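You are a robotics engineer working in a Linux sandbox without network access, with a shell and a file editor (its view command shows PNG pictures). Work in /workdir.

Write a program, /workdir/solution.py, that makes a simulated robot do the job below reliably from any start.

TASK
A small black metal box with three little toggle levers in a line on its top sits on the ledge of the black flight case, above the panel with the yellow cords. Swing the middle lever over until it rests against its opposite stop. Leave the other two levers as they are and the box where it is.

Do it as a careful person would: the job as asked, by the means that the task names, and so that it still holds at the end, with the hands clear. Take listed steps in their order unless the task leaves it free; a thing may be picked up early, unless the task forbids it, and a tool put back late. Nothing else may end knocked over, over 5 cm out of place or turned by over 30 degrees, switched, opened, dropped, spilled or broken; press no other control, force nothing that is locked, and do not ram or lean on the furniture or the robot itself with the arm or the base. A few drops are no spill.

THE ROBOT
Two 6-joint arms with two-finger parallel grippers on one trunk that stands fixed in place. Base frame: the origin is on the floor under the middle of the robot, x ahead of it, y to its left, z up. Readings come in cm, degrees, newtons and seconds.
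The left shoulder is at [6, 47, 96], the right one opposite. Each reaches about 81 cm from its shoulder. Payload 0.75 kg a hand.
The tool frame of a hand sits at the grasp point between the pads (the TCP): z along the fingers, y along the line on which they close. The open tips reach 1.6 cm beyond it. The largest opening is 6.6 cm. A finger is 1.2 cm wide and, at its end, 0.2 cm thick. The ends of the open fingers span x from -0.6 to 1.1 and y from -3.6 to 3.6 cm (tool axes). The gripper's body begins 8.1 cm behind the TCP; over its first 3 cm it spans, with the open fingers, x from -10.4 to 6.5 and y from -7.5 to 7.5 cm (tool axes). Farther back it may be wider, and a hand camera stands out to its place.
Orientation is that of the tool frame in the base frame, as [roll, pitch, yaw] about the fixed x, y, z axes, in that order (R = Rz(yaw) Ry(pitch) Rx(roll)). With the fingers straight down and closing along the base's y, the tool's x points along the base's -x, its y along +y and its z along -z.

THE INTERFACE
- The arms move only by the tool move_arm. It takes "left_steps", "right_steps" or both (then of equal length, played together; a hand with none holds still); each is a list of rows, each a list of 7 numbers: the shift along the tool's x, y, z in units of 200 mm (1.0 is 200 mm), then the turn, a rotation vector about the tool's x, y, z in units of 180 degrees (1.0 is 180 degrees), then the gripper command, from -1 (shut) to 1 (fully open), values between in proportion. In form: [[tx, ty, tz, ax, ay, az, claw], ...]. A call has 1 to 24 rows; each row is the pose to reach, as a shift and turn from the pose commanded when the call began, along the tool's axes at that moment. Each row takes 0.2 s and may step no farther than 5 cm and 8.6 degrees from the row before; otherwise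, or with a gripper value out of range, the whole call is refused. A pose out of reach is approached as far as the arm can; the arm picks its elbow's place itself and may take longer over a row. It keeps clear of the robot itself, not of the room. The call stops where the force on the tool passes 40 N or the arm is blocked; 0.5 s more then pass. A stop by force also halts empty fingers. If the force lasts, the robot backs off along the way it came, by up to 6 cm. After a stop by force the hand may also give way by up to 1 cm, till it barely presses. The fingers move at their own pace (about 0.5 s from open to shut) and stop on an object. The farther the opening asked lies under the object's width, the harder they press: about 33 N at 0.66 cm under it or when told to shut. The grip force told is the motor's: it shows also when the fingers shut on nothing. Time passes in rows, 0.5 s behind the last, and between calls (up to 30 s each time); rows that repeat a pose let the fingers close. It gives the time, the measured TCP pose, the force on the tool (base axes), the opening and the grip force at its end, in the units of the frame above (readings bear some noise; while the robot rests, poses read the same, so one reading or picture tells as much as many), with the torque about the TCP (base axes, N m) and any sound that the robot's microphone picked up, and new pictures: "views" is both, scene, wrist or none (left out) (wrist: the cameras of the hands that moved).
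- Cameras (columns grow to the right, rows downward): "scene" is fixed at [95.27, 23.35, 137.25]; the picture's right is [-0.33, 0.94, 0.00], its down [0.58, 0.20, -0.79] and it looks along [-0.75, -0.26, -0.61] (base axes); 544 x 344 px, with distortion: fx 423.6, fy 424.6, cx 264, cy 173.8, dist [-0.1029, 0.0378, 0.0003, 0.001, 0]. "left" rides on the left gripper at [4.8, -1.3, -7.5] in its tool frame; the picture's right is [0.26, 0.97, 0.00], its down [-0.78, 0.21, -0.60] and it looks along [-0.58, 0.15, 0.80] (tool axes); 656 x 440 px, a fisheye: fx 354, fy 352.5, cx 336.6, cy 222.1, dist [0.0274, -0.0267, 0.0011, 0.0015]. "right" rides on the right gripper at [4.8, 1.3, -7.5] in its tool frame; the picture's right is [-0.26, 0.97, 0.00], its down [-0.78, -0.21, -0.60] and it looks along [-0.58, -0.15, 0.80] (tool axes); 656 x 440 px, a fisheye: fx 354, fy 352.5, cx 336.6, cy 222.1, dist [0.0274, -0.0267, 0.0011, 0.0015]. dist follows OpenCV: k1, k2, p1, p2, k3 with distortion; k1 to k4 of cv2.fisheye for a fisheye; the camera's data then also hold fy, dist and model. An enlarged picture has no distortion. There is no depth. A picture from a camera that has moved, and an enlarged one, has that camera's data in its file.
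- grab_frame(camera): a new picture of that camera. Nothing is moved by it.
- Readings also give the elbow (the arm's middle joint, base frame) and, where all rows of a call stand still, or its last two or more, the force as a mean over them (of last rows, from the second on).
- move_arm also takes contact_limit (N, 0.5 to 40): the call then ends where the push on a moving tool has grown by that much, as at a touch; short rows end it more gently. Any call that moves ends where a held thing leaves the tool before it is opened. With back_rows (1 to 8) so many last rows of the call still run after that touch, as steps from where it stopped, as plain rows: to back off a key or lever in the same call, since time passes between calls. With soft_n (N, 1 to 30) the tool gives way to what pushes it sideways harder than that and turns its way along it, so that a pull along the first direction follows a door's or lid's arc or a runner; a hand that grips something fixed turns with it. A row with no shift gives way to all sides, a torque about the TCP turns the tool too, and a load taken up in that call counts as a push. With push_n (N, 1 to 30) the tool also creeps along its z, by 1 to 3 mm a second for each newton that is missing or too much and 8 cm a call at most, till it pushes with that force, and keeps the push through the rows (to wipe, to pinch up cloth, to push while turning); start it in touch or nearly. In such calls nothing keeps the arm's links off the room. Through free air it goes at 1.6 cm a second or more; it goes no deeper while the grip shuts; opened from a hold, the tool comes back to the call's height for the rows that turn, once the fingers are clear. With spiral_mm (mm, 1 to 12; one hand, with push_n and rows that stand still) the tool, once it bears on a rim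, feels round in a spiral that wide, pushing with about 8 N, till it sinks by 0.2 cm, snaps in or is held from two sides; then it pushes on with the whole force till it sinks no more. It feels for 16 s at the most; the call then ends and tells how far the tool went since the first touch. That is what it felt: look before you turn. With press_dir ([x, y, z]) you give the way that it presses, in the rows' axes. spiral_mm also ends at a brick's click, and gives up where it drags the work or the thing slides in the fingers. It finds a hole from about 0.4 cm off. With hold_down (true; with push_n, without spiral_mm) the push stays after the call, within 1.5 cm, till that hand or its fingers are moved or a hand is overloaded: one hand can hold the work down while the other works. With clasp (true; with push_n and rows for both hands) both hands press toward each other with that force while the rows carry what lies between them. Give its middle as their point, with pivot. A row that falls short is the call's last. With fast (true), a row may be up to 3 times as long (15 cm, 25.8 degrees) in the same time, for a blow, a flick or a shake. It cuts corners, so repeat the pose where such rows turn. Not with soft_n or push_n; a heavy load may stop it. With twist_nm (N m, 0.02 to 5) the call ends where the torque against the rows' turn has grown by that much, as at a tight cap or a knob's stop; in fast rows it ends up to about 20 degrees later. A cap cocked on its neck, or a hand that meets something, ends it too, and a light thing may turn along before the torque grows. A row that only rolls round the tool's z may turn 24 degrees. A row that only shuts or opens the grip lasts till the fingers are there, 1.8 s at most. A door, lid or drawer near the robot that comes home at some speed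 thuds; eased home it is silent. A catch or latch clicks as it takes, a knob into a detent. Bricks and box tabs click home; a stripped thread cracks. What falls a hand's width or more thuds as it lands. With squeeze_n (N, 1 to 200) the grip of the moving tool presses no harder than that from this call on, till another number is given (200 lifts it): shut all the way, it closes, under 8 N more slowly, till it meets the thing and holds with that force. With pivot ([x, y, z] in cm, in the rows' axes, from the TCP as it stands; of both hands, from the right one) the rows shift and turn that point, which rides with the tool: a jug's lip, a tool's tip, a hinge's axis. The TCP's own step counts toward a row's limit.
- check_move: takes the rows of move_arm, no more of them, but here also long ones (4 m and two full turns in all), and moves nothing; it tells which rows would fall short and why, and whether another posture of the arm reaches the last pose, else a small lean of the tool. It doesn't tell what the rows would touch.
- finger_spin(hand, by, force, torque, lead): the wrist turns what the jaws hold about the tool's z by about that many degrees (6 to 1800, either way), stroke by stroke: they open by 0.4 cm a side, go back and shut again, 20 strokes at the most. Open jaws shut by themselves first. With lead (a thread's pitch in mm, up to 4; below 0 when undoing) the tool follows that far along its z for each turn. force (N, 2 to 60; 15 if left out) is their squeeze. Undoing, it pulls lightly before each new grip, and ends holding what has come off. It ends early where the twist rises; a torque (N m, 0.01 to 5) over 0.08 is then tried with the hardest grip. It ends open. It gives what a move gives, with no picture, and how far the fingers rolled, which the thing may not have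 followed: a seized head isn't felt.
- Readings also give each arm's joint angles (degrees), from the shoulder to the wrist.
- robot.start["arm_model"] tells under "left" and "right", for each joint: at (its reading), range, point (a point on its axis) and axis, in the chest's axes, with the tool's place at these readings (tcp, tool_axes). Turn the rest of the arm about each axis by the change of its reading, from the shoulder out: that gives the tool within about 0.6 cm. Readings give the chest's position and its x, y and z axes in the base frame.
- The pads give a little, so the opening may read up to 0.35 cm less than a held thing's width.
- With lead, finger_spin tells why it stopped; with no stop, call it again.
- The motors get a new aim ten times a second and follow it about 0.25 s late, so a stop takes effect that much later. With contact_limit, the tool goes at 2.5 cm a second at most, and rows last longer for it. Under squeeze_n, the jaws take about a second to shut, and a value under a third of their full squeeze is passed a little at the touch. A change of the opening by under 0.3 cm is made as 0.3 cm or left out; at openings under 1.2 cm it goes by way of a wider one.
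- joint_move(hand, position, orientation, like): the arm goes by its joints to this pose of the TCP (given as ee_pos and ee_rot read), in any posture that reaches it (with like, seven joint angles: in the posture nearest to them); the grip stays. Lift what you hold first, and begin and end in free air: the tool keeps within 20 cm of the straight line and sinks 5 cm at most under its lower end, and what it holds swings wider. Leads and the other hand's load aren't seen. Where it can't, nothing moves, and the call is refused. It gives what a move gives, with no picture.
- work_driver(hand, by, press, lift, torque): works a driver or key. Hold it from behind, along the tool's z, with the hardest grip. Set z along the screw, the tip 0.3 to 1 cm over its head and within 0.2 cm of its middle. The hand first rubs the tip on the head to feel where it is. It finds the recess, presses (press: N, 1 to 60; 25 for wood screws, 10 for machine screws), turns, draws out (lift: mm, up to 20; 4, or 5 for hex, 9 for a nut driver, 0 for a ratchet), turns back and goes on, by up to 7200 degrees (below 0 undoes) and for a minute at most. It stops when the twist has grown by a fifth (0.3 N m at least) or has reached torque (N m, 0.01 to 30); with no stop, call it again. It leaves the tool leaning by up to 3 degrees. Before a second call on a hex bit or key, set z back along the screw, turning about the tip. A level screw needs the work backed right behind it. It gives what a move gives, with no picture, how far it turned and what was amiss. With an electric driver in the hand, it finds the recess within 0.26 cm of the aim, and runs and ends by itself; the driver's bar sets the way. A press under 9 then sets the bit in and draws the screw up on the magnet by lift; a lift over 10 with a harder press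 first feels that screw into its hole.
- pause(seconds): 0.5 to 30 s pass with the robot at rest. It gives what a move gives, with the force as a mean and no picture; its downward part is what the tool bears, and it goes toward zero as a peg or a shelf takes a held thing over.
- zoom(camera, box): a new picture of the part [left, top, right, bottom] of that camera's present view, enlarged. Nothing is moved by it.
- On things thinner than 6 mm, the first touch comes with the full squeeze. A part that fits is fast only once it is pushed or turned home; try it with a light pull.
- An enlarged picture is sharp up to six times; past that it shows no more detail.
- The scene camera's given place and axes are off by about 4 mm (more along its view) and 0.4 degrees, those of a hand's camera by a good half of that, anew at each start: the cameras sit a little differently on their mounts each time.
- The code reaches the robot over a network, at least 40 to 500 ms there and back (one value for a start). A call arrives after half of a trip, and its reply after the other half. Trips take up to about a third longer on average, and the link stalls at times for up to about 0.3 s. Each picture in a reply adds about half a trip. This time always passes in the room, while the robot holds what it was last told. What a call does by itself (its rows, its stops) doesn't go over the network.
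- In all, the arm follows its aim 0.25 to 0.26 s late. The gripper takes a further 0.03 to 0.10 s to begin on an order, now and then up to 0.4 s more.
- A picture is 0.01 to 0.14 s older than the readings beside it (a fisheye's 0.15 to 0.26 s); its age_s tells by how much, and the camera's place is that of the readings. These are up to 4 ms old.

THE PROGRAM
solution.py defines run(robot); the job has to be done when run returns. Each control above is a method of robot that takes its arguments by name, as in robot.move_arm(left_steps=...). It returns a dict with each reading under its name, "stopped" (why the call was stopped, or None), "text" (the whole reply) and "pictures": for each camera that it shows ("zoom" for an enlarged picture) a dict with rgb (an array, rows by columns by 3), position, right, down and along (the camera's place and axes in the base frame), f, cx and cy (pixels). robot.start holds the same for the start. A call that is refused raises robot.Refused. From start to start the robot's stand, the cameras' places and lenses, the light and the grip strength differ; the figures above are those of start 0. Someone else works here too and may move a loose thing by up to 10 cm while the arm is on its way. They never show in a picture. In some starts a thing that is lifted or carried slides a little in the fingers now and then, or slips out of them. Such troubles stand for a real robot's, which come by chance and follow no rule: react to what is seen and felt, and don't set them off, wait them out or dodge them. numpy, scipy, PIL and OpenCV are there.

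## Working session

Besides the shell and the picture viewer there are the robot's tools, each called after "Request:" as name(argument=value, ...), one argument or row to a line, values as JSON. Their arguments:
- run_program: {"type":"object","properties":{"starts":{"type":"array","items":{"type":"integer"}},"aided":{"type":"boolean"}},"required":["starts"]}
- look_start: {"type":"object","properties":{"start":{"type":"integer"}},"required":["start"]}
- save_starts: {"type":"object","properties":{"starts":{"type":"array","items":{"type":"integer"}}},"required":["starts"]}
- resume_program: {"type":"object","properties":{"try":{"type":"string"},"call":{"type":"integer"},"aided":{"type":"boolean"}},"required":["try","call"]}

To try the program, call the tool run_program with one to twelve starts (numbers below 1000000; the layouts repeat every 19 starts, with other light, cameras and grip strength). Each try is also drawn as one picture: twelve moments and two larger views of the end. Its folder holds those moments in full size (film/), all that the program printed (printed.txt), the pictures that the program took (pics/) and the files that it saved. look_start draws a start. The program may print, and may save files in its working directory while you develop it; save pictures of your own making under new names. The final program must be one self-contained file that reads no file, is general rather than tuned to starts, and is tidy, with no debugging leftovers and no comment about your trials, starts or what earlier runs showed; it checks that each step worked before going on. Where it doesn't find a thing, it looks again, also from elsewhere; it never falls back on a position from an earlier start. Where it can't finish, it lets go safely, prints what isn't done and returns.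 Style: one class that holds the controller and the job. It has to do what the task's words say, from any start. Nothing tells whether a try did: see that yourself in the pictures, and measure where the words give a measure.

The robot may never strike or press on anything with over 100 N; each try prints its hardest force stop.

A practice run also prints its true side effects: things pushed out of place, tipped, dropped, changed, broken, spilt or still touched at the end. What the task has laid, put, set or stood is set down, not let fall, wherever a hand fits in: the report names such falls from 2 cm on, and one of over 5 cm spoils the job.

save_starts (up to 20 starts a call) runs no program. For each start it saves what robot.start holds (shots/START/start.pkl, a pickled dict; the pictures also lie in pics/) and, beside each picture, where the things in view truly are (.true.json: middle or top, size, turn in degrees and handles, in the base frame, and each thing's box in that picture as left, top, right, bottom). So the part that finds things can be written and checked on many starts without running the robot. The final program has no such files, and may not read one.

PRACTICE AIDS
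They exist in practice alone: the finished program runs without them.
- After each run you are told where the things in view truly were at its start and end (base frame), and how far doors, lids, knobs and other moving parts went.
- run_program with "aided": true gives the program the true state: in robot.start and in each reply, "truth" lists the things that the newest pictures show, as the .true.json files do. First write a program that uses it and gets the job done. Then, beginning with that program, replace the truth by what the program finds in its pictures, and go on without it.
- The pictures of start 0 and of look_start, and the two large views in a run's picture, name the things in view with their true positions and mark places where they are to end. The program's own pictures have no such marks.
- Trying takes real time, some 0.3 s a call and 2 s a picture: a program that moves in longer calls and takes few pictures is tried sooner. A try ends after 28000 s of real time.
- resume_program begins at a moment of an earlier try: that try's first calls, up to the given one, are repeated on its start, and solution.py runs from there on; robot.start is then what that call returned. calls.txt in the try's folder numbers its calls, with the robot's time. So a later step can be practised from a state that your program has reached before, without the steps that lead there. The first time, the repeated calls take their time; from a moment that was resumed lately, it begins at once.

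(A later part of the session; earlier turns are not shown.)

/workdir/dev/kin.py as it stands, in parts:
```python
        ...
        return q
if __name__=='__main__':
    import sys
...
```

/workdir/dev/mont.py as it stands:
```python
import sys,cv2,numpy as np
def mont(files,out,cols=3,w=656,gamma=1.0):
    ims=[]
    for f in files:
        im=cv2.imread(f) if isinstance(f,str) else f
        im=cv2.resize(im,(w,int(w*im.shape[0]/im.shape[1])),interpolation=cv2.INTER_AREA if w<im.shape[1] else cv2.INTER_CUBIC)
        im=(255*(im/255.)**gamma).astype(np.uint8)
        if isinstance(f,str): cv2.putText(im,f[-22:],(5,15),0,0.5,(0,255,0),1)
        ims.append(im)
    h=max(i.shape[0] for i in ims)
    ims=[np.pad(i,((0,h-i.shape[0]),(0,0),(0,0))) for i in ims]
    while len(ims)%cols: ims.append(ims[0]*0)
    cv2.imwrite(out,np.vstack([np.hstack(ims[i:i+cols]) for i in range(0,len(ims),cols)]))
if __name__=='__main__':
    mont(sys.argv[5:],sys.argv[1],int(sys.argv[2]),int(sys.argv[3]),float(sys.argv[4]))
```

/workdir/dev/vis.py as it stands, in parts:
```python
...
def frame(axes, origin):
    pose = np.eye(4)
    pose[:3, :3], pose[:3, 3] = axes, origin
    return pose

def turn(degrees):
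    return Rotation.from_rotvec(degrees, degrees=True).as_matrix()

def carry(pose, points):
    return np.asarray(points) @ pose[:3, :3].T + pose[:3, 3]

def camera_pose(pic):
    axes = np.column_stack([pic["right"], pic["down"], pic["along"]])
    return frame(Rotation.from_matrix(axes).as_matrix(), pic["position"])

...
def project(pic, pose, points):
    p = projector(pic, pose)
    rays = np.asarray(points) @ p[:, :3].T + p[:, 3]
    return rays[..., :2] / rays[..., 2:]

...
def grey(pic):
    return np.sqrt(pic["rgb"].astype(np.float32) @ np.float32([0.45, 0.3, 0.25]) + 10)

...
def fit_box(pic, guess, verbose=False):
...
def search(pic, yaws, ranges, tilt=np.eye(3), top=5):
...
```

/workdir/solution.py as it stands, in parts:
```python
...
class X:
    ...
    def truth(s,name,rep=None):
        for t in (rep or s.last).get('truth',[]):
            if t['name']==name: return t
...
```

View /workdir/pics/m.png

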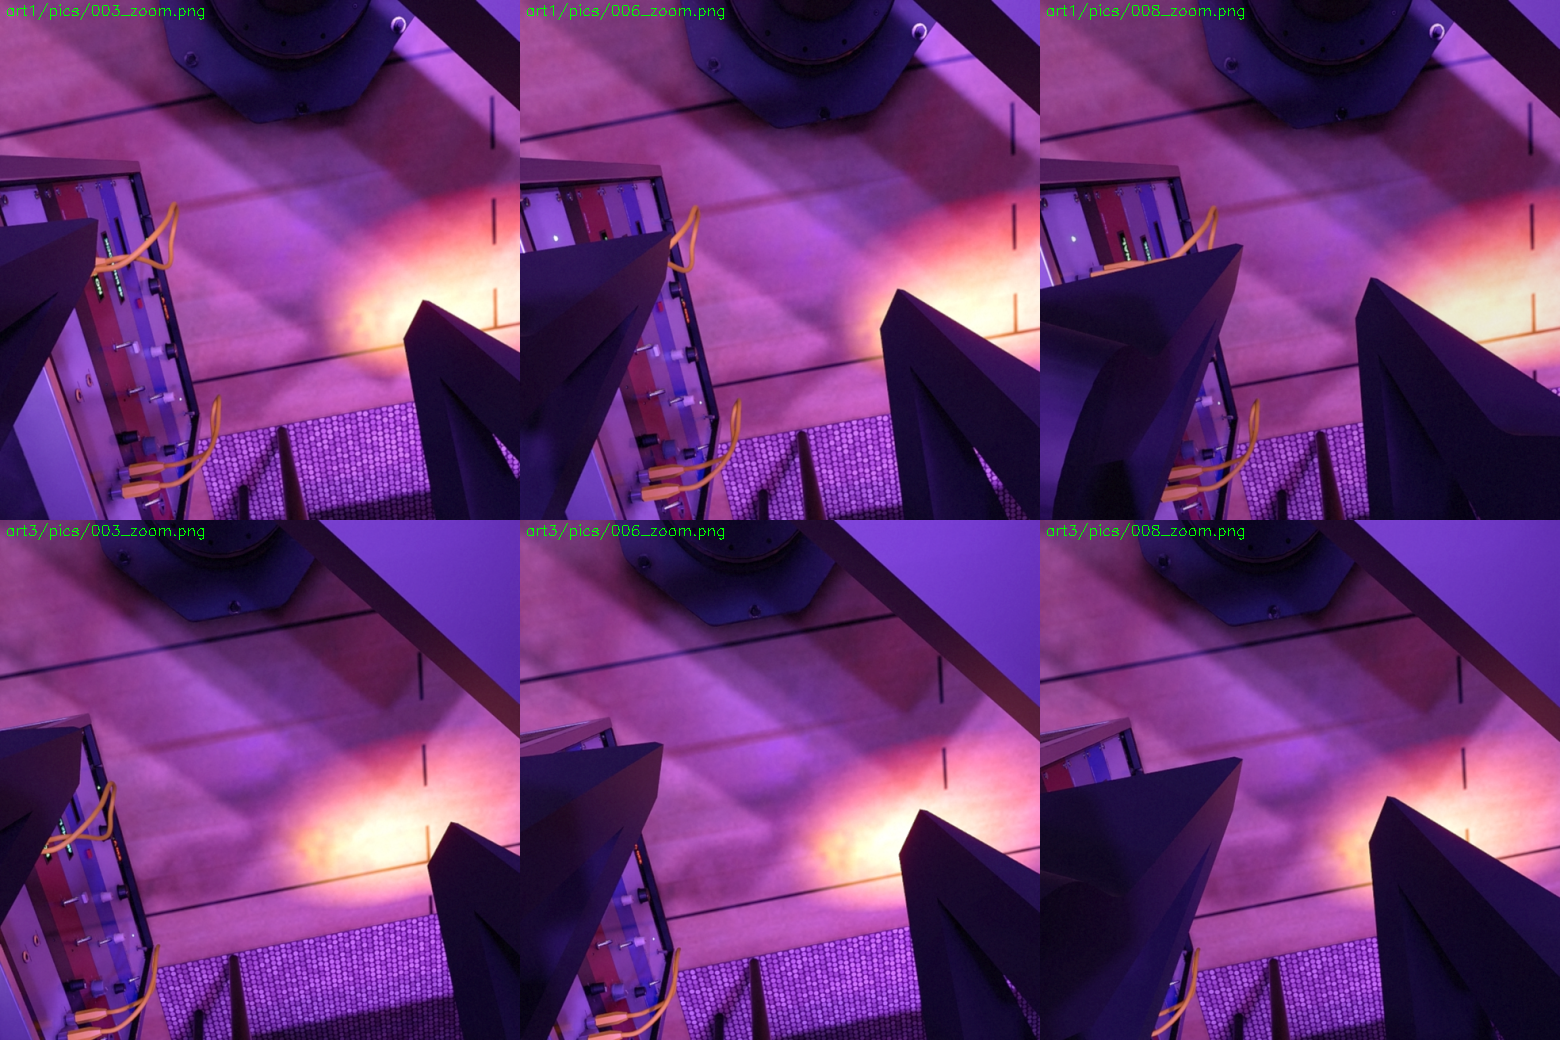

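View /workdir/start0/pics/000_left.png

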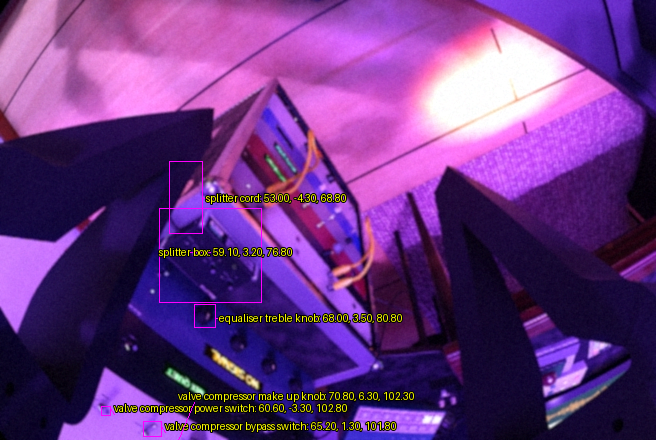

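```bash
cd /workdir; cat > dev/fing0.py <<'E'
import sys,pickle; sys.path.insert(0,'dev')
from vis import *
np.set_printoptions(precision=3,suppress=True,linewidth=200)
def hand(st): return frame(Rotation.from_euler('xyz',st['left_ee_rot'],degrees=True).as_matrix(),st['left_ee_pos'])
ims=[]
for s in range(12):
    for k in range(3):
        rep=pickle.load(open(f'runs/005_start{s}/0{k}_f.pkl','rb')); pic=rep['pictures']['zoom']; st=rep['state']
        T=hand(st); w=st['left_width']
        C=np.linalg.inv(T)@camera_pose(pic)
        if k==1: print(s,w,C[:3,3],C[:3,2],pic['f'],pic['cx'],pic['cy'], [k for k in rep if k not in('pictures','state')] if s==0 else '')
        if k==1:
            im=pic['rgb'][:,:,::-1].copy(); im=(255*(im/255.)**.6).astype(np.uint8)
            for sg in(-1,1):
                for q in project(pic,T,[[.6,sg*w/2,1.6],[.6,sg*(w/2+.2),1.6],[-.6,sg*w/2,1.6]]): cv2.circle(im,tuple(np.round(q).astype(int)),2,(0,255,0),-1)
            ims.append(im[200:520,100:600])
cv2.imwrite('pics/m.png',np.vstack([np.hstack(ims[i:i+3]) for i in range(0,12,3)]))
E
python dev/fing0.py
```

```text
0 4.6 [ 4.755 -1.349 -7.474] [-0.576  0.153  0.803] 670.5 332.0 467.4 ['stopped', 'text', '1.89 times; it has an f, cx and cy of its own', 'truth']
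1 4.61 [ 4.732 -1.329 -7.464] [-0.577  0.153  0.802] 670.5 332.0 467.4 
2 4.6 [ 4.748 -1.162 -7.455] [-0.577  0.152  0.802] 670.5 332.0 467.4 
3 4.61 [ 4.699 -1.19  -7.452] [-0.576  0.153  0.803] 670.5 332.0 467.4 
4 4.6 [ 4.753 -1.314 -7.441] [-0.576  0.152  0.803] 670.5 332.0 467.4 
5 4.6 [ 4.78  -1.327 -7.43 ] [-0.578  0.152  0.802] 670.5 332.0 467.4 
6 4.6 [ 4.726 -1.214 -7.464] [-0.576  0.152  0.803] 670.5 332.0 467.4 
7 4.6 [ 4.805 -1.304 -7.471] [-0.578  0.155  0.801] 670.5 332.0 467.4 
8 4.61 [ 4.661 -1.282 -7.437] [-0.576  0.153  0.803] 670.5 332.0 467.4 
9 4.61 [ 4.68  -1.276 -7.466] [-0.575  0.152  0.804] 670.5 332.0 467.4 
10 4.6 [ 4.74  -1.238 -7.479] [-0.578  0.155  0.801] 670.5 332.0 467.4 
11 4.61 [ 4.839 -1.295 -7.448] [-0.578  0.154  0.801] 670.5 332.0 467.4 
```

View /workdir/pics/m.png

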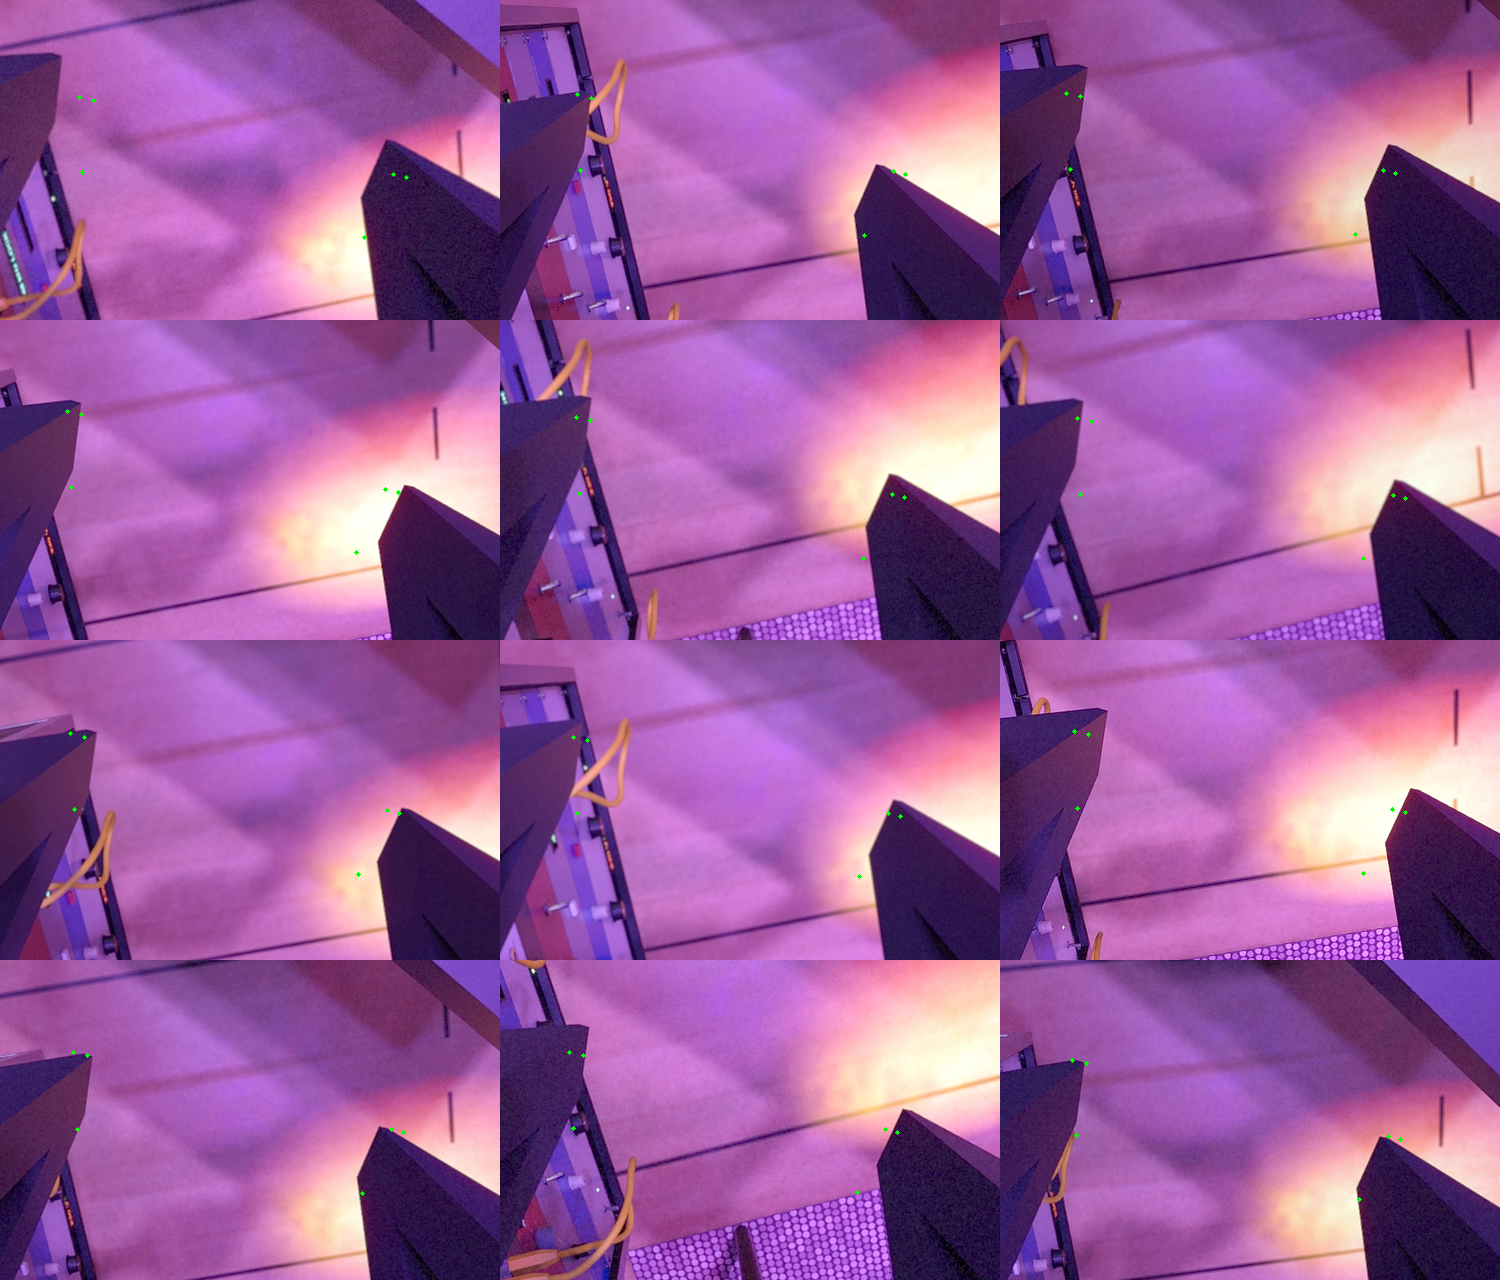

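```bash
cd /workdir; cat > dev/fing1.py <<'E'
import sys,pickle; sys.path.insert(0,'dev')
from vis import *
from scipy.ndimage import map_coordinates
np.set_printoptions(precision=3,suppress=True,linewidth=200)
def hand(st): return frame(Rotation.from_euler('xyz',st['left_ee_rot'],degrees=True).as_matrix(),st['left_ee_pos'])
D=[]
for s in range(12):
    for k in range(3):
        rep=pickle.load(open(f'runs/005_start{s}/0{k}_f.pkl','rb')); pic=rep['pictures']['zoom']; st=rep['state']
        g=cv2.GaussianBlur(grey(pic),(0,0),1.0)
        D.append((s,pic,hand(st),st['left_width'],g))
# g = xf,xr,zt,t,a1,b1,a2,yoff
def outline(g,w,sg):
    xf,xr,zt,t,a1,b1,a2,yo,b2=g
    L=1.5
    P=np.array([[xf+a1*L,t+b1*L,zt-L],[xf,t,zt],[xf,0,zt],[xr,0,zt],[xr+a2*L*1.5,b2*L*1.5,zt-L*1.5]])
    P[:,1]=sg*(P[:,1]+w/2+yo); return P
def samples(g,w):
    out=[];dirs=[]
    for sg in(-1,1):
        P=outline(g,w,sg)
        for i,n in((0,12),(2,10),(3,12)):
            f=np.linspace(.1,.9,n)[:,None]
            out.append(P[i]+f*(P[i+1]-P[i])); dirs.append(np.tile(-sg*(P[i+1]-P[i]),(n,1)))
    return np.vstack(out),np.vstack(dirs)
def normals(pic,T,S,d):
    a=project(pic,T,S); t=project(pic,T,S+.01*d)-a; t/=np.linalg.norm(t,axis=1)[:,None]
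    return a,np.c_[t[:,1],-t[:,0]]
def off(v): return frame(turn(v[3:]),v[:3]) if len(v)>3 else frame(np.eye(3),v)
man={(1,0):[(123,277),(122,325),(534,379),(510,428)],(1,1):[(190,293),(185,342),(477,365),(455,415)],(1,2):[(256,309),(248,360),(418,350),(398,401)],(3,1):[(181,282),(173,350),(505,365),(479,422)],(5,1):[(183,280),(176,345),(495,360),(470,415)],(10,1):[(189,267),(184,333),(503,349),(477,405)]}
g=np.array([.7,-.35,1.6,.15,.15,.35,-.15,0,0])
V=np.zeros((12,3))
def coarse(i,g):
    s,pic,T,w,im=D[i]; S,d=samples(g,w); a,n=normals(pic,T,S,d)
    r=np.arange(-.9,.91,.03); best=(-1e9,)
    ax=(np.linalg.inv(T)@camera_pose(pic))[:3,:3]
    gx=cv2.Sobel(im,cv2.CV_32F,1,0)/8; gy=cv2.Sobel(im,cv2.CV_32F,0,1)/8
    gx=cv2.GaussianBlur(gx,(0,0),2);gy=cv2.GaussianBlur(gy,(0,0),2)
    for dz in np.arange(-1.3,1.31,.1):
        v=np.stack(np.meshgrid(r,r,[dz]),-1).reshape(-1,3)@ax.T
        q=np.clip(np.round(project(pic,T,S[None]+v[:,None])).astype(int),0,655)
        sc=np.tanh((gx[q[...,1],q[...,0]]*n[:,0]+gy[q[...,1],q[...,0]]*n[:,1])*3).mean(1)
        j=sc.argmax()
        if sc[j]>best[0]: best=(sc[j],v[j])
    return best
def edges(i,g,v,reach):
    s,pic,T,w,im=D[i]; S,d=samples(g,w); a,n=normals(pic,T@off(v),S,d)
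    t=np.arange(-reach,reach+.1,.25)
    q=a[:,None]+t[None,:,None]*n[:,None]
    p=map_coordinates(im,[q[...,1],q[...,0]],order=1,mode='nearest'); dp=p[:,4:]-p[:,:-4]
    j=dp.argmax(1); return a+t[j+2][:,None]*n,n,dp.max(1)>0.4
if __name__=='__main__':
    V=np.zeros((12,6))
    for s in range(12): b=coarse(3*s+1,g); V[s,:3]=b[1]; print(s,b)
    for reach in(14,10,6,4,3):
        E=[edges(i,g,V[D[i][0]],reach) for i in range(36)]
        def res(x):
            g=x[:9]; V=x[9:].reshape(12,6); r=[]
            for (s,pic,T,w,im),(e,n,ok) in zip(D,E):
                r.append((((project(pic,T@off(V[s]),samples(g,w)[0])-e)*n).sum(1))[ok]/.7)
            return np.r_[np.concatenate(r),(V/[.3,.3,.3,.3,.3,.3]).ravel(),(g[2]-1.6)/.02]
        x=least_squares(res,np.r_[g,V.ravel()],loss='soft_l1',max_nfev=30); g=x.x[:9]; V=x.x[9:].reshape(12,6)
        print(reach,g,np.median(abs(x.fun)))
    print(V); print(V.mean(0),V.std(0)); pickle.dump((g,V),open('dev/fing.pkl','wb'))
    ims=[]
    for i in [3*s+(s%3) for s in range(12)]:
        s,pic,T,w,_=D[i]
        im=pic['rgb'][:,:,::-1].copy(); im=(255*(im/255.)**.6).astype(np.uint8)
        for q in project(pic,T@off(V[s]),np.r_[samples(g,w)[0],outline(g,w,1),outline(g,w,-1)]): cv2.circle(im,tuple(np.round(q).astype(int)),1,(0,255,0),-1)
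        ims.append(im[200:560,50:600])
    cv2.imwrite('pics/m.png',np.vstack([np.hstack(ims[i:i+3]) for i in range(0,12,3)]))
E
time python dev/fing1.py
```

```text
0 (np.float64(0.8069761507933051), array([ 0.606, -0.471, -0.348]))
1 (np.float64(0.83247874358345), array([-0.245, -0.09 ,  0.589]))
2 (np.float64(0.7796729483160526), array([ 0.26 , -0.007,  0.313]))
3 (np.float64(0.8150424823144435), array([ 0.296,  0.046, -0.419]))
4 (np.float64(0.8234528881714139), array([ 0.125, -0.096,  0.357]))
5 (np.float64(0.8473587544588355), array([ 0.29 , -0.17 , -0.133]))
6 (np.float64(0.8242303884119505), array([ 0.138,  0.15 , -0.178]))
7 (np.float64(0.7798836142925711), array([ 0.317, -0.115, -0.248]))
8 (np.float64(0.9469456889169627), array([0.295, 0.17 , 0.179]))
9 (np.float64(0.8526540866751331), array([-0.267,  0.009,  0.554]))
10 (np.float64(0.7099383318436933), array([ 0.448,  0.005, -0.177]))
11 (np.float64(0.7916338125793738), array([-0.173, -0.047,  0.258]))
14 [ 0.819 -0.161  1.601  0.189  0.205  0.415 -0.29  -0.001  0.067] 0.6968456853688445
10 [ 0.821 -0.157  1.601  0.216  0.209  0.417 -0.338 -0.004  0.09 ] 0.6656476674721441
6 [ 0.827 -0.153  1.601  0.209  0.202  0.437 -0.345 -0.005  0.093] 0.6657502710605168
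4 [ 0.828 -0.152  1.601  0.208  0.202  0.437 -0.347 -0.005  0.094] 0.6641611251479174
3 [ 0.828 -0.152  1.601  0.207  0.202  0.437 -0.348 -0.005  0.094] 0.6894578274151703
[[ 0.403 -0.44  -0.333 -0.028  0.13   0.209]
 [-0.455 -0.067  0.574  0.679  0.046  0.53 ]
 [ 0.082  0.016  0.286  0.239  0.143  0.322]
 [ 0.148  0.027 -0.521 -0.053 -0.071  0.25 ]
 [-0.047 -0.075  0.298 -0.405 -0.16  -0.127]
 [ 0.061 -0.149 -0.14  -0.781 -0.181 -0.58 ]
 [-0.095  0.169 -0.099  0.126  0.076  0.171]
 [ 0.09  -0.077 -0.195  0.099 -0.286  0.086]
 [ 0.086  0.185  0.173 -0.518  0.247 -0.314]
 [-0.474  0.011  0.501  0.614  0.037  0.398]
 [ 0.236  0.029 -0.154 -0.695 -0.123  0.132]
 [-0.336 -0.042  0.156  0.491 -0.07   0.988]]
[-0.025 -0.034  0.045 -0.019 -0.018  0.172] [0.261 0.154 0.323 0.473 0.15  0.385]
real	0m22.870s
user	0m25.878s
sys	0m0.685s
```

View /workdir/pics/m.png

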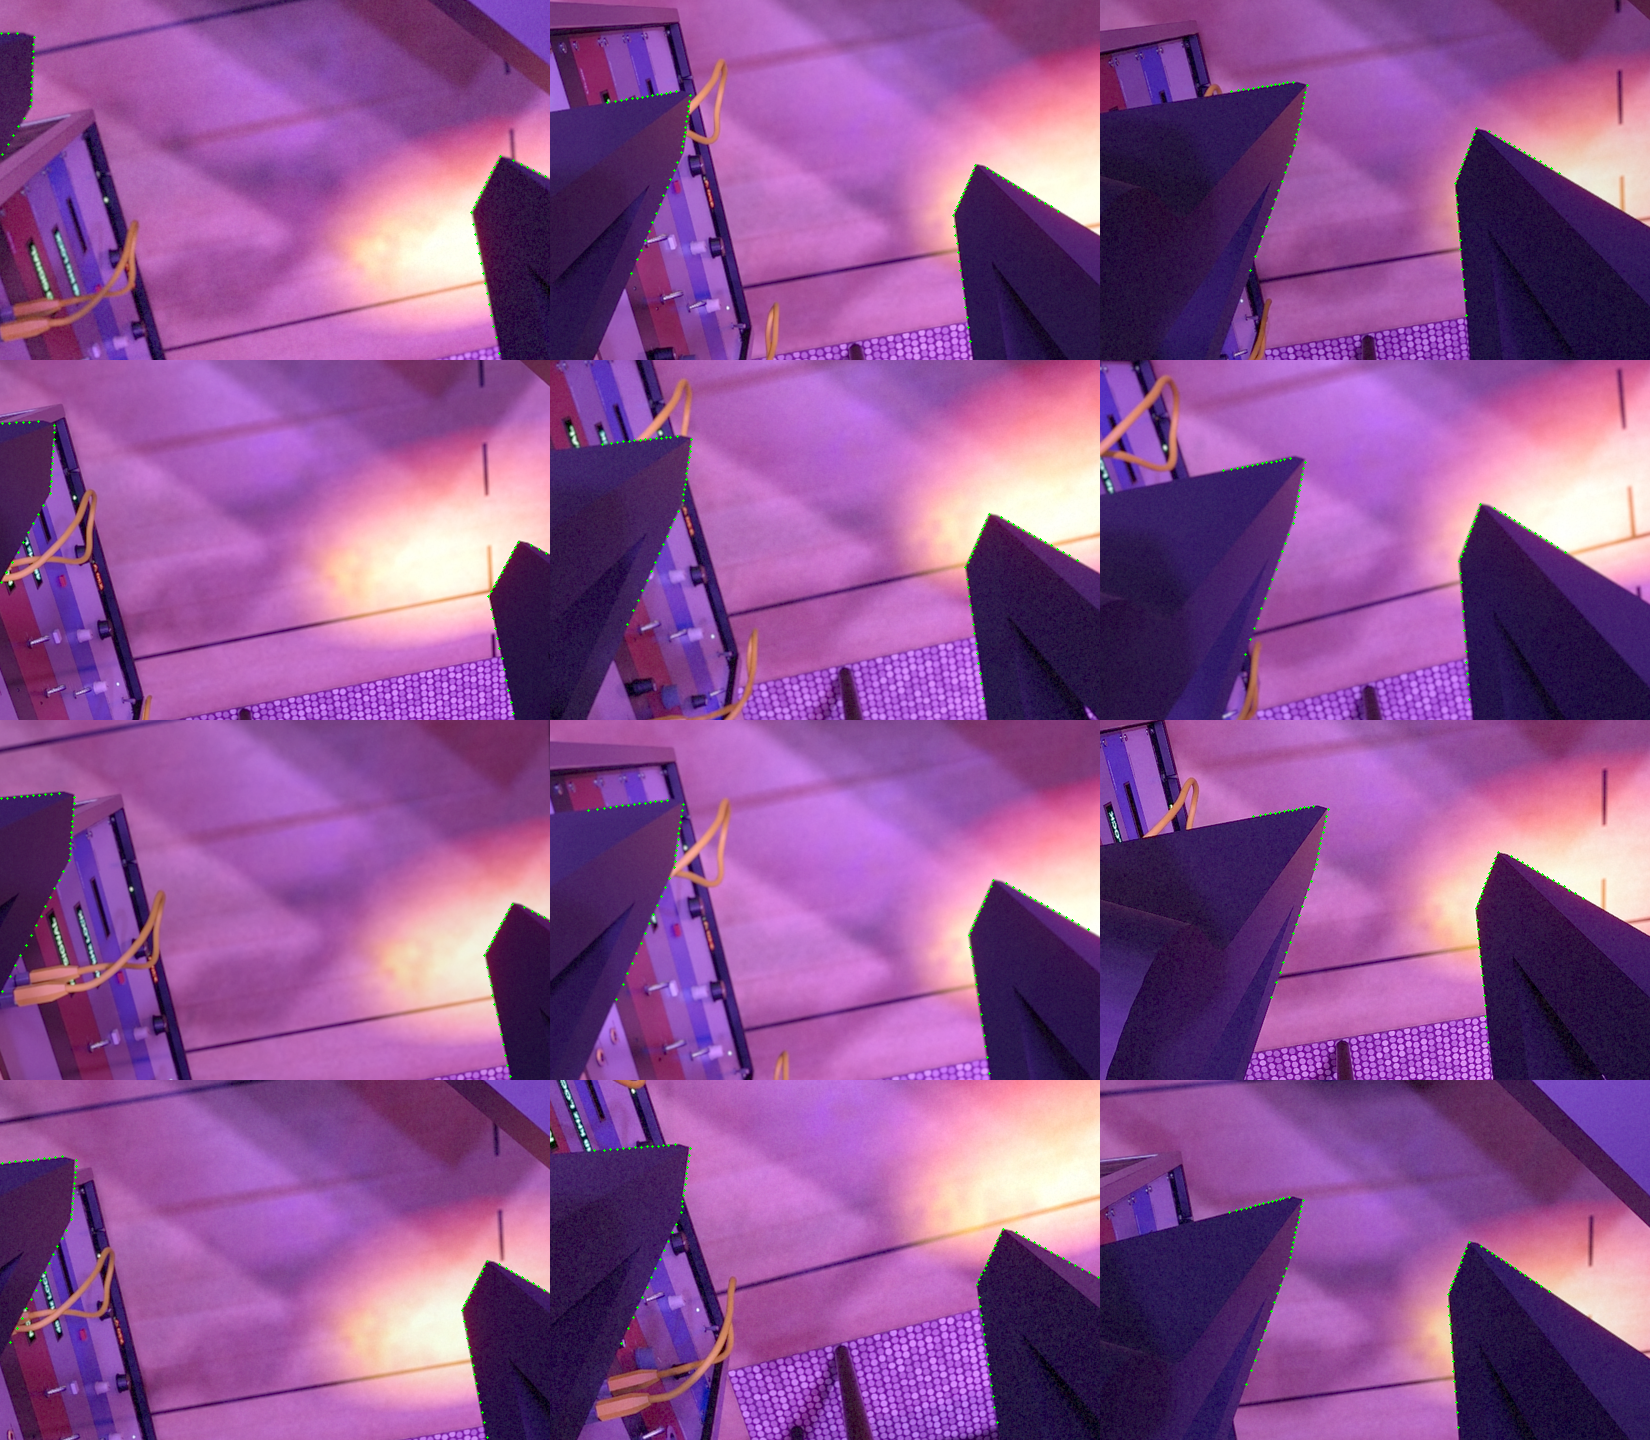

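```bash
cd /workdir; cat > dev/v1.py <<'E'
import pickle, time
import cv2
import numpy as np
from scipy.ndimage import map_coordinates
from scipy.optimize import least_squares
from scipy.spatial.transform import Rotation
E
sed -n '5,$p' dev/vis.py >> dev/v1.py
cat >> dev/v1.py <<'E'

FINGER = np.array([[1.13, 0.86, 0.1], [0.83, 0.205, 1.6], [0.83, 0.0, 1.6], [-0.15, 0.0, 1.6], [-0.935, 0.21, -0.65]])

def hand_pose(reading, hand="left"):
    return frame(Rotation.from_euler("xyz", reading[hand + "_ee_rot"], degrees=True).as_matrix(), reading[hand + "_ee_pos"])

def finger_outline(pic, hand, width):
    points, along = [], []
    for side in (-1, 1):
        corners = (FINGER + [0, width / 2, 0]) * [1, side, 1]
        for i in (0, 2, 3):
            points.append(np.linspace(corners[i], corners[i + 1], 14)[1:-1])
            along.append(np.tile(side * (corners[i] - corners[i + 1]), (12, 1)))
    points, along = np.vstack(points), np.vstack(along)
    tangent = project(pic, hand, points + 0.01 * along) - project(pic, hand, points)
    return points, tangent[:, ::-1] * [1, -1] / np.linalg.norm(tangent, axis=1, keepdims=True)

def fit_fingers(views):
    outlines = [finger_outline(*view) for view in views]
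    images = [cv2.GaussianBlur(grey(pic), (0, 0), 1.0) for pic, _, _ in views]
    across, deep = np.arange(-1.0, 1.01, 0.04), np.arange(-1.5, 1.51, 0.125)
    lens_axes = (np.linalg.inv(views[0][1]) @ camera_pose(views[0][0]))[:3, :3]
    shifts = np.stack(np.meshgrid(across, across, deep), -1).reshape(-1, 3) @ lens_axes.T
    score = 0
    for (pic, hand, _), (points, normals), image in zip(views, outlines, images):
        down, right = np.gradient(cv2.GaussianBlur(image, (0, 0), 2.0))
        col, row = np.clip(project(pic, hand, points + shifts[:, None]).round().astype(int), 0, len(image) - 1).transpose(2, 0, 1)
        score = score + np.tanh(3 * (right[row, col] * normals[:, 0] + down[row, col] * normals[:, 1])).mean(1)
    shift = shifts[score.argmax()]
    for reach in (8, 4):
        edges = []
        for (pic, hand, _), (points, normals), image in zip(views, outlines, images):
            steps = np.arange(-reach, reach + 0.1, 0.25)
            line = project(pic, hand, points + shift)[:, None] + steps[:, None] * normals[:, None]
            profile = map_coordinates(image, [line[..., 1], line[..., 0]], order=1, mode="nearest")
            rise = profile[:, 4:] - profile[:, :-4]
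            edges.append((line[np.arange(len(line)), rise.argmax(1) + 2], rise.max(1) > 0.3))
        def misfit(v):
            return np.array([((project(pic, hand, points + v) - seen) * normals).sum(1) for (pic, hand, _), (points, normals), (seen, _) in zip(views, outlines, edges)])
        clear = np.array([c for _, c in edges])
        shift = least_squares(lambda v: misfit(v)[clear], shift, loss="cauchy").x
    support = (clear & (abs(misfit(shift)) < 2)).reshape(len(views), 6, -1).mean(2).max(0)
    return shift, support

class Job:
    def __init__(self, robot):
        self.robot = robot
        self.reading = robot.start
        self.width = 6.6
        self.lens = robot.start["pictures"]["left"]
        self.mount = np.linalg.inv(self.hand()) @ camera_pose(self.lens)
        self.k = 0
    def hand(self, hand="left"):
        return hand_pose(self.reading, hand)
    def move(self, goal, hand="left", step=3.0, hold=1, **kw):
        change = np.linalg.inv(self.hand(hand)) @ goal
        shift, spin = change[:3, 3], Rotation.from_matrix(change[:3, :3]).as_rotvec(degrees=True)
        count = int(np.ceil(max(1, np.linalg.norm(shift) / step, np.linalg.norm(spin) / 7)))
        grip = self.width / 3.3 - 1 if hand == "left" else 1.0
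        rows = [[*(shift * part / 20), *(spin * part / 180), grip] for part in np.minimum(np.arange(1, count + hold + 1) / count, 1)]
        self.reading = self.robot.move_arm(**{hand + "_steps": np.array(rows).tolist()}, views="none", **kw)
        if self.reading["stopped"]: print("STOP", self.reading["stopped"])
    def zoom(self, box):
        rep = self.robot.zoom(camera="left", box=[int(b) for b in box])
        self.truth = {t["name"]: t for t in rep.get("truth", [])}
        pickle.dump(dict(pic=rep["pictures"]["zoom"], reading={k: v for k, v in self.reading.items() if k not in ("pictures",)}, truth=self.truth), open(f"{self.k:02d}.pkl", "wb")); self.k += 1
        return rep["pictures"]["zoom"]
    def zoom_on(self, points):
        rays = carry(np.linalg.inv(self.hand() @ self.mount), points)
        radius = np.hypot(rays[:, 0], rays[:, 1])
        pixels = [self.lens["cx"], self.lens["cy"]] + self.lens["f"] * rays[:, :2] * (np.arctan2(radius, rays[:, 2]) / radius)[:, None]
        size = np.array(self.lens["rgb"].shape[1::-1])
        pixels = np.clip(pixels, 0, size)
        half = np.clip(np.ptp(pixels, axis=0).max() / 2, 55, 200)
        middle = np.clip((pixels.min(0) + pixels.max(0)) / 2, half, size - half)
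        return self.zoom([*(middle - half), *(middle + half)])
    def aim(self, bearing, dip):
        axes = turn([0, 0, bearing]) @ turn([0, dip - 71, 0]) @ np.diag([-1.0, 1, -1])
        eye = (self.hand() @ self.mount)[:3, 3]
        self.move(frame(axes, eye - axes @ self.mount[:3, 3]), hold=2)
    def tip(self):
        return np.array([0.34, -self.reading["left_width"] / 2, 1.6]) + self.shift
    def tip_in_box(self):
        return carry(np.linalg.inv(self.box) @ self.hand(), self.tip())
    def goal(self, spot, tilt=38):
        s, c = np.sin(np.radians(tilt)), np.cos(np.radians(tilt))
        axes = self.box[:3, :3] @ np.array([[-1, 0, 0], [0, c, s], [0, s, -c]]).T
        return frame(axes, carry(self.box, spot) - axes @ self.tip())
    def look(self):
        pic = self.zoom_on(carry(self.box, [[-5.5, -2, 0], [6, -2, 0], [6, 1.5, 0], [-5.5, 5, 0]]))
        box, found = fit_box(pic, self.box)
        if box is None or len(found) < 5:
            dist = np.linalg.norm(pic["position"] - self.box[:3, 3])
            yaw = np.degrees(np.arctan2(self.box[1, 0], self.box[0, 0]))
            for hit in search(pic, yaw + np.arange(-8, 9, 4), dist * np.arange(0.8, 1.25, 0.05)):
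                box, found = fit_box(pic, hit[1])
                if box is not None and len(found) >= 7: break
            else: raise RuntimeError("lost")
        self.box = box
        pickle.dump((box, self.shift), open(f"{self.k-1:02d}_box.pkl", "wb"))
        t = self.truth.get("splitter box lift b switch", {})
        print(self.k - 1, len(found), "tip", self.tip_in_box().round(2), "box", box[:3, 3].round(2), "true", t.get("pivot"), t.get("now"), "F", self.reading["left_ft_force"], [l for l in self.reading["text"].split("\n") if "ound" in l or "lick" in l])
    def run(self):
        right = self.hand("right")
        back = np.array([6, -47, 0]) - right[:3, 3] * [1, 1, 0]
        right[:3, 3] += 12 * back / np.linalg.norm(back)
        self.move(right, "right")
        self.width = 4.4
        views = []
        for b in (0, 25):
            self.aim(b, 80)
            views.append((self.zoom([190, 20, 480, 310]), self.hand(), self.reading["left_width"]))
            t0 = time.time(); self.shift, support = fit_fingers(views)
            print(self.shift.round(2), support.round(2), round(time.time() - t0, 1))
        p = np.array([t for t in self.robot.start["truth"] if t["name"] == "splitter box lift b switch"][0]["pivot"])
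        self.box = frame(turn([0, 0, -135]), p)
        d = p - (self.hand() @ self.mount)[:3, 3]
        self.aim(np.degrees(np.arctan2(d[1], d[0])), np.degrees(np.arctan2(-d[2], np.hypot(d[0], d[1]))))
        self.look()
        for spot in [(-3, -10, 11), (-1.2, -6, 6), (-0.2, -3.6, 3.2), (0.05, -2.4, 1.9), (0.05, -1.5, 1.6)] + [(0.05, y, 1.6) for y in np.arange(-1.1, 0.5, 0.15)]:
            self.move(self.goal(spot), hold=2, step=3 if spot[2] > 5 else 1)
            self.look()
        up = self.hand(); up[2, 3] += 6
        self.move(up); self.look()
        self.move(self.goal((-3, -8, 12))); self.look()

def run(robot):
    Job(robot).run()
E
cp dev/v1.py solution.py; python -c "
import pickle
for s in (0,1,2):
    st=pickle.load(open(f'shots/{s}/start.pkl','rb')); print(st.keys())
"; cat runs/004_start7/printed.txt | head -5
```

```text
dict_keys(['stopped', 'text', 'clock', 'left_ee_pos', 'left_ee_rot', 'left_ft_force', 'left_moment', 'left_width', 'left_finger_force', 'left_joint angles', 'left_elbow', 'right_ee_pos', 'right_ee_rot', 'right_ft_force', 'right_moment', 'right_width', 'right_finger_force', 'right_joint angles', 'right_elbow', 'chest position', 'chest axes', 'pictures', 'arm_model'])
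dict_keys(['stopped', 'text', 'clock', 'left_ee_pos', 'left_ee_rot', 'left_ft_force', 'left_moment', 'left_width', 'left_finger_force', 'left_joint angles', 'left_elbow', 'right_ee_pos', 'right_ee_rot', 'right_ft_force', 'right_moment', 'right_width', 'right_finger_force', 'right_joint angles', 'right_elbow', 'chest position', 'chest axes', 'pictures', 'arm_model'])
dict_keys(['stopped', 'text', 'clock', 'left_ee_pos', 'left_ee_rot', 'left_ft_force', 'left_moment', 'left_width', 'left_finger_force', 'left_joint angles', 'left_elbow', 'right_ee_pos', 'right_ee_rot', 'right_ft_force', 'right_moment', 'right_width', 'right_finger_force', 'right_joint angles', 'right_elbow', 'chest position', 'chest axes', 'pictures', 'arm_model'])
go [ 33.58  11.22 101.68] err [-0.01 -0.27 -0.62] [ 0.9  0.5 -0.2] F [9.8, -16.3, 3.6] None [54.7, 1.5, 0.0, 102.6, -6.6, 47.5, 12.7] 0.0
go [44.53  3.87 94.6 ] err [-0.37  0.08  0.39] [-0.3 -0.   0.3] F [-14.8, 15.9, -2.4] None [49.2, 26.2, 0.0, 79.3, -3.0, 44.4, -83.9] 6.6
go [46.65 -2.49 88.6 ] err [0.03 0.15 0.51] [-0.2 -0.1  0. ] F [-18.1, 23.9, -2.8] None [51.3, 46.7, 0.0, 53.0, -3.2, 55.3, -82.5] 6.6
go [47.36 -3.2  85.6 ] err [-0.25  0.25  0.47] [ 0.1  0.3 -0.1] F [-18.0, 22.9, 0.1] None [51.3, 50.8, 0.0, 51.0, -3.2, 53.6, -82.5] 6.6
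go [49.48 -1.08 84.6 ] err [-0.07 -0.21  0.92] [-0.5 -0.2 -0.2] F [4.3, -7.4, 5.9] None [48.4, 51.0, 0.0, 51.8, -1.6, 51.7, -86.0] 4.3
```

Request:
run_program(
  starts=[0],
  aided=true,
)

```text
start 0: the program ran to its end; ended at 45 s after 43 calls; force stops 0; side effects: none; picture: runs/006_start0/film.png
truly, at the start (base frame, cm): splitter box lift b switch middle [58.3, 4.3, 79.9], turned to -0.0 degrees (shut 0.0, open 44.0); valve compressor power switch middle [60.6, -3.3, 102.8], turned to 44.0 degrees (shut 0.0, open 44.0); headphone amp power switch middle [61.0, -3.0, 93.7], turned to 44.0 degrees (shut 0.0, open 44.0); splitter box lift c switch middle [55.6, 1.6, 79.9], turned to -0.0 degrees (shut 0.0, open 44.0); valve compressor bypass switch middle [65.2, 1.3, 101.8], turned to -0.0 degrees (shut 0.0, open 44.0); equaliser power switch middle [61.0, -3.0, 80.5], turned to 44.0 degrees (shut 0.0, open 44.0); splitter cord middle [53.0, -4.3, 68.8]; splitter box middle [59.1, 3.2, 76.8], turned -135.0 degrees; splitter box lift a switch middle [61.0, 7.0, 79.8], turned to -0.0 degrees (shut 0.0, open 44.0); valve compressor make up knob middle [70.8, 6.3, 102.3], turned to -0.0 degrees (shut 0.0, open 270.0); yellow link cord middle [72.8, -31.3, 101.9]; equaliser treble knob middle [68.0, 3.5, 80.8], turned to 135.0 degrees (shut 0.0, open 270.0)
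truly, at the end (base frame, cm): splitter box lift b switch middle [59.2, 3.4, 79.9], turned to 44.0 degrees (shut 0.0, open 44.0); splitter box lift a switch middle [61.2, 6.8, 79.8], turned to -0.0 degrees (shut 0.0, open 44.0); valve compressor bypass switch middle [65.2, 1.3, 101.8], turned to -0.0 degrees (shut 0.0, open 44.0); splitter box lift c switch middle [55.8, 1.5, 79.9], turned to -0.0 degrees (shut 0.0, open 44.0); valve compressor power switch middle [60.6, -3.3, 102.8], turned to 44.0 degrees (shut 0.0, open 44.0); valve compressor make up knob middle [70.8, 6.3, 102.3], turned to -0.0 degrees (shut 0.0, open 270.0); splitter box middle [59.2, 3.0, 76.8], turned -135.0 degrees; equaliser treble knob middle [68.0, 3.5, 80.8], turned to 135.0 degrees (shut 0.0, open 270.0); headphone amp source knob middle [75.4, 10.9, 92.6], turned to -0.0 degrees (shut 0.0, open 120.0); equaliser power switch middle [61.0, -3.0, 80.5], turned to 44.0 degrees (shut 0.0, open 44.0); valve compressor attack knob middle [76.1, 11.6, 102.3], turned to -0.0 degrees (shut 0.0, open 270.0); equaliser high mid knob middle [74.0, 9.5, 80.8], turned to 135.0 degrees (shut 0.0, open 270.0); headphone amp level knob middle [81.0, 16.5, 92.6], turned to -0.0 degrees (shut 0.0, open 270.0); yellow patch cord plug middle [54.1, 9.5, 67.5], turned -135.0 degrees; valve compressor ratio knob middle [81.0, 16.5, 102.3], turned to -0.0 degrees (shut 0.0, open 120.0); equaliser low mid knob middle [80.0, 15.5, 80.8], turned to 135.0 degrees (shut 0.0, open 270.0)
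truly, parts that move: splitter box lift b switch turns from 0 (shut) to 44 (open) degrees: -0 at the start, -0 to 44 on the way, 44 at the end; valve compressor power switch turns from 0 (shut) to 44 (open) degrees: 44 at the start, 44 to 44 on the way, 44 at the end; headphone amp power switch turns from 0 (shut) to 44 (open) degrees: 44 at the start, 44 to 44 on the way, 44 at the end; splitter box lift c switch turns from 0 (shut) to 44 (open) degrees: -0 at the start, -0 to -0 on the way, -0 at the end; valve compressor bypass switch turns from 0 (shut) to 44 (open) degrees: -0 at the start, -0 to -0 on the way, -0 at the end; equaliser power switch turns from 0 (shut) to 44 (open) degrees: 44 at the start, 44 to 44 on the way, 44 at the end; splitter box lift a switch turns from 0 (shut) to 44 (open) degrees: -0 at the start, -0 to -0 on the way, -0 at the end; valve compressor make up knob turns from 0 (shut) to 270 (open) degrees: -0 at the start, -0 to -0 on the way, -0 at the end
[ 0.34 -0.43 -0.33] [1.   0.92 0.92 1.   1.   0.92] 0.5
[ 0.35 -0.43 -0.32] [1.   1.   1.   1.   1.   0.92] 0.7
2 10 tip [ 17.42 -23.58  29.64] box [58.4   2.6  79.58] true [58.6, 3.9, 78.6] -0.0 F [7.9, -16.9, 8.2] []
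3 8 tip [-1.22 -9.08 12.69] box [58.83  4.38 78.84] true [58.6, 3.9, 78.6] -0.0 F [-16.5, 8.7, -1.9] []
4 8 tip [-1.82 -5.94  6.21] box [58.67  4.29 78.83] true [58.6, 3.9, 78.6] -0.0 F [-16.1, 12.6, 3.5] []
5 8 tip [-0.23 -3.6   3.09] box [58.59  4.27 78.81] true [58.6, 3.9, 78.6] -0.0 F [-15.9, 12.8, 3.9] []
6 7 tip [ 0.02 -2.21  2.05] box [58.58  4.26 78.78] true [58.6, 3.9, 78.6] -0.0 F [-18.8, 14.8, 2.6] []
7 5 tip [-0.02 -1.49  1.64] box [58.55  4.27 78.76] true [58.6, 3.9, 78.6] -0.0 F [-20.1, 15.8, 1.9] []
8 5 tip [ 0.07 -1.08  1.5 ] box [58.55  4.26 78.78] true [58.6, 3.9, 78.6] 0.0 F [-20.1, 16.8, 2.0] []
9 5 tip [ 0.15 -1.06  1.52] box [58.57  4.26 78.77] true [58.6, 3.9, 78.6] 2.2 F [-22.0, 16.8, 2.3] []
10 5 tip [ 0.13 -0.88  1.61] box [58.57  4.24 78.77] true [58.6, 3.9, 78.6] 9.9 F [-22.1, 17.1, 3.5] []
11 6 tip [ 0.08 -0.54  1.68] box [58.58  4.24 78.73] true [58.7, 3.9, 78.6] 19.0 F [-21.2, 16.3, 2.9] []
12 5 tip [-0.01 -0.41  1.67] box [58.6   4.23 78.73] true [58.7, 3.9, 78.6] 43.9 F [-7.9, 6.8, 4.2] ['heard: click']
13 5 tip [ 0.   -0.38  1.67] box [58.6   4.24 78.74] true [58.7, 3.9, 78.6] 43.9 F [-9.1, 7.2, 5.3] []
14 5 tip [-0.03 -0.23  1.49] box [58.58  4.25 78.74] true [58.7, 3.9, 78.6] 43.9 F [-21.2, 17.8, 2.6] []
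15 5 tip [ 0.07 -0.06  1.55] box [58.56  4.24 78.74] true [58.7, 3.9, 78.6] 43.9 F [-21.2, 18.0, 2.4] []
16 5 tip [0.06 0.08 1.57] box [58.59  4.24 78.74] true [58.7, 3.9, 78.6] 43.9 F [-21.5, 17.8, 1.9] []
17 5 tip [0.1  0.21 1.56] box [58.63  4.21 78.75] true [58.7, 3.9, 78.6] 44.0 F [-21.2, 17.2, 2.9] []
18 5 tip [0.1  0.2  1.54] box [58.75  4.11 78.76] true [58.8, 3.8, 78.6] 44.0 F [-24.6, 20.2, 2.6] []
19 6 tip [ 0.25 -0.14  4.47] box [58.86  4.23 78.76] true [58.8, 3.8, 78.6] 44.0 F [-2.3, 2.8, -8.4] []
20 8 tip [-2.82 -8.24 12.77] box [58.98  4.19 78.81] true [58.8, 3.8, 78.6] 44.0 F [19.8, -13.1, -1.3] []
```

```bash
cd /workdir; cat > dev/show.py <<'E'
import sys,pickle,cv2,numpy as np; sys.path.insert(0,'dev')
from mont import mont
d=sys.argv[1]; ims=[]
for k in sys.argv[2:]:
    im=pickle.load(open(f'{d}/{int(k):02d}.pkl','rb'))['pic']['rgb'][:,:,::-1].copy(); cv2.putText(im,k,(5,25),0,1,(0,255,0),2); ims.append(im)
mont(ims,'pics/m.png',3,520,0.65)
E
python dev/show.py runs/006_start0 2 3 4 6 8 11 12 19 20; python -c "
import pickle; r=pickle.load(open('runs/006_start0/12.pkl','rb'))['reading']; print({k:v for k,v in r.items() if k!='truth'})"
```

```text
{'stopped': None, 'text': "clock: 31.7\nleft_ee_pos: [58.64, 3.17, 83.04]\nleft_ee_rot: [140.8, -0.5, 44.8]\nleft_ft_force: [-7.9, 6.8, 4.2]\nleft_mean force: [-12.38, 9.77, 4.06]\nleft_moment: [0.24, 0.25, -0.06]\nleft_width: 4.4\nleft_finger_force: 0.0\nleft_joint angles: [38.7, 53.9, 0.0, 56.2, 7.1, 31.0, -101.4]\nleft_elbow: [27.69, 29.58, 108.89]\nright_ee_pos: [25.48, -22.46, 101.7]\nright_ee_rot: [-179.1, -0.6, -179.9]\nright_ft_force: [2.6, 4.3, -0.8]\nright_mean force: [2.96, 4.15, -0.58]\nright_moment: [0.0, 0.08, -0.05]\nright_width: 6.6\nright_finger_force: 0.0\nright_joint angles: [51.6, -7.3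, 0.0, 106.6, 0.0, 81.8, 51.5]\nright_elbow: [7.31, -45.4, 126.49]\nleft joints allow a turn about the tool's z of: [70.0, -270.0]\nchest position: [-0.01, 0.01, 96.0]\nchest axes: [[1.0, 0.0, 0.0], [0.0, 1.0, 0.0], [0.0, 0.0, 1.0]]\nheard: click", 'clock': 31.7, 'left_ee_pos': [58.64, 3.17, 83.04], 'left_ee_rot': [140.8, -0.5, 44.8], 'left_ft_force': [-7.9, 6.8, 4.2], 'left_mean force': [-12.38, 9.77, 4.06], 'left_moment': [0.24, 0.25, -0.06], 'left_width': 4.4, 'left_finger_force': 0.0, 'left_joint angles': [38.7, 53.9, 0.0, 56.2, 7.1, 31.0, -101.4], 'left_elbow': [27.69, 29.58, 108.89], 'right_ee_pos': [25.48, -22.46, 101.7], 'right_ee_rot': [-179.1, -0.6, -179.9], 'right_ft_force': [2.6, 4.3, -0.8], 'right_mean force': [2.96, 4.15, -0.58], 'right_moment': [0.0, 0.08, -0.05], 'right_width': 6.6, 'right_finger_force': 0.0, 'right_joint angles': [51.6, -7.3, 0.0, 106.6, 0.0, 81.8, 51.5], 'right_elbow': [7.31, -45.4, 126.49], "left joints allow a turn about the tool's z of": [70.0, -270.0], 'chest position': [-0.01, 0.01, 96.0], 'chest axes': [[1.0, 0.0, 0.0], [0.0, 1.0, 0.0], [0.0, 0.0, 1.0]], 'heard': 'click'}
```

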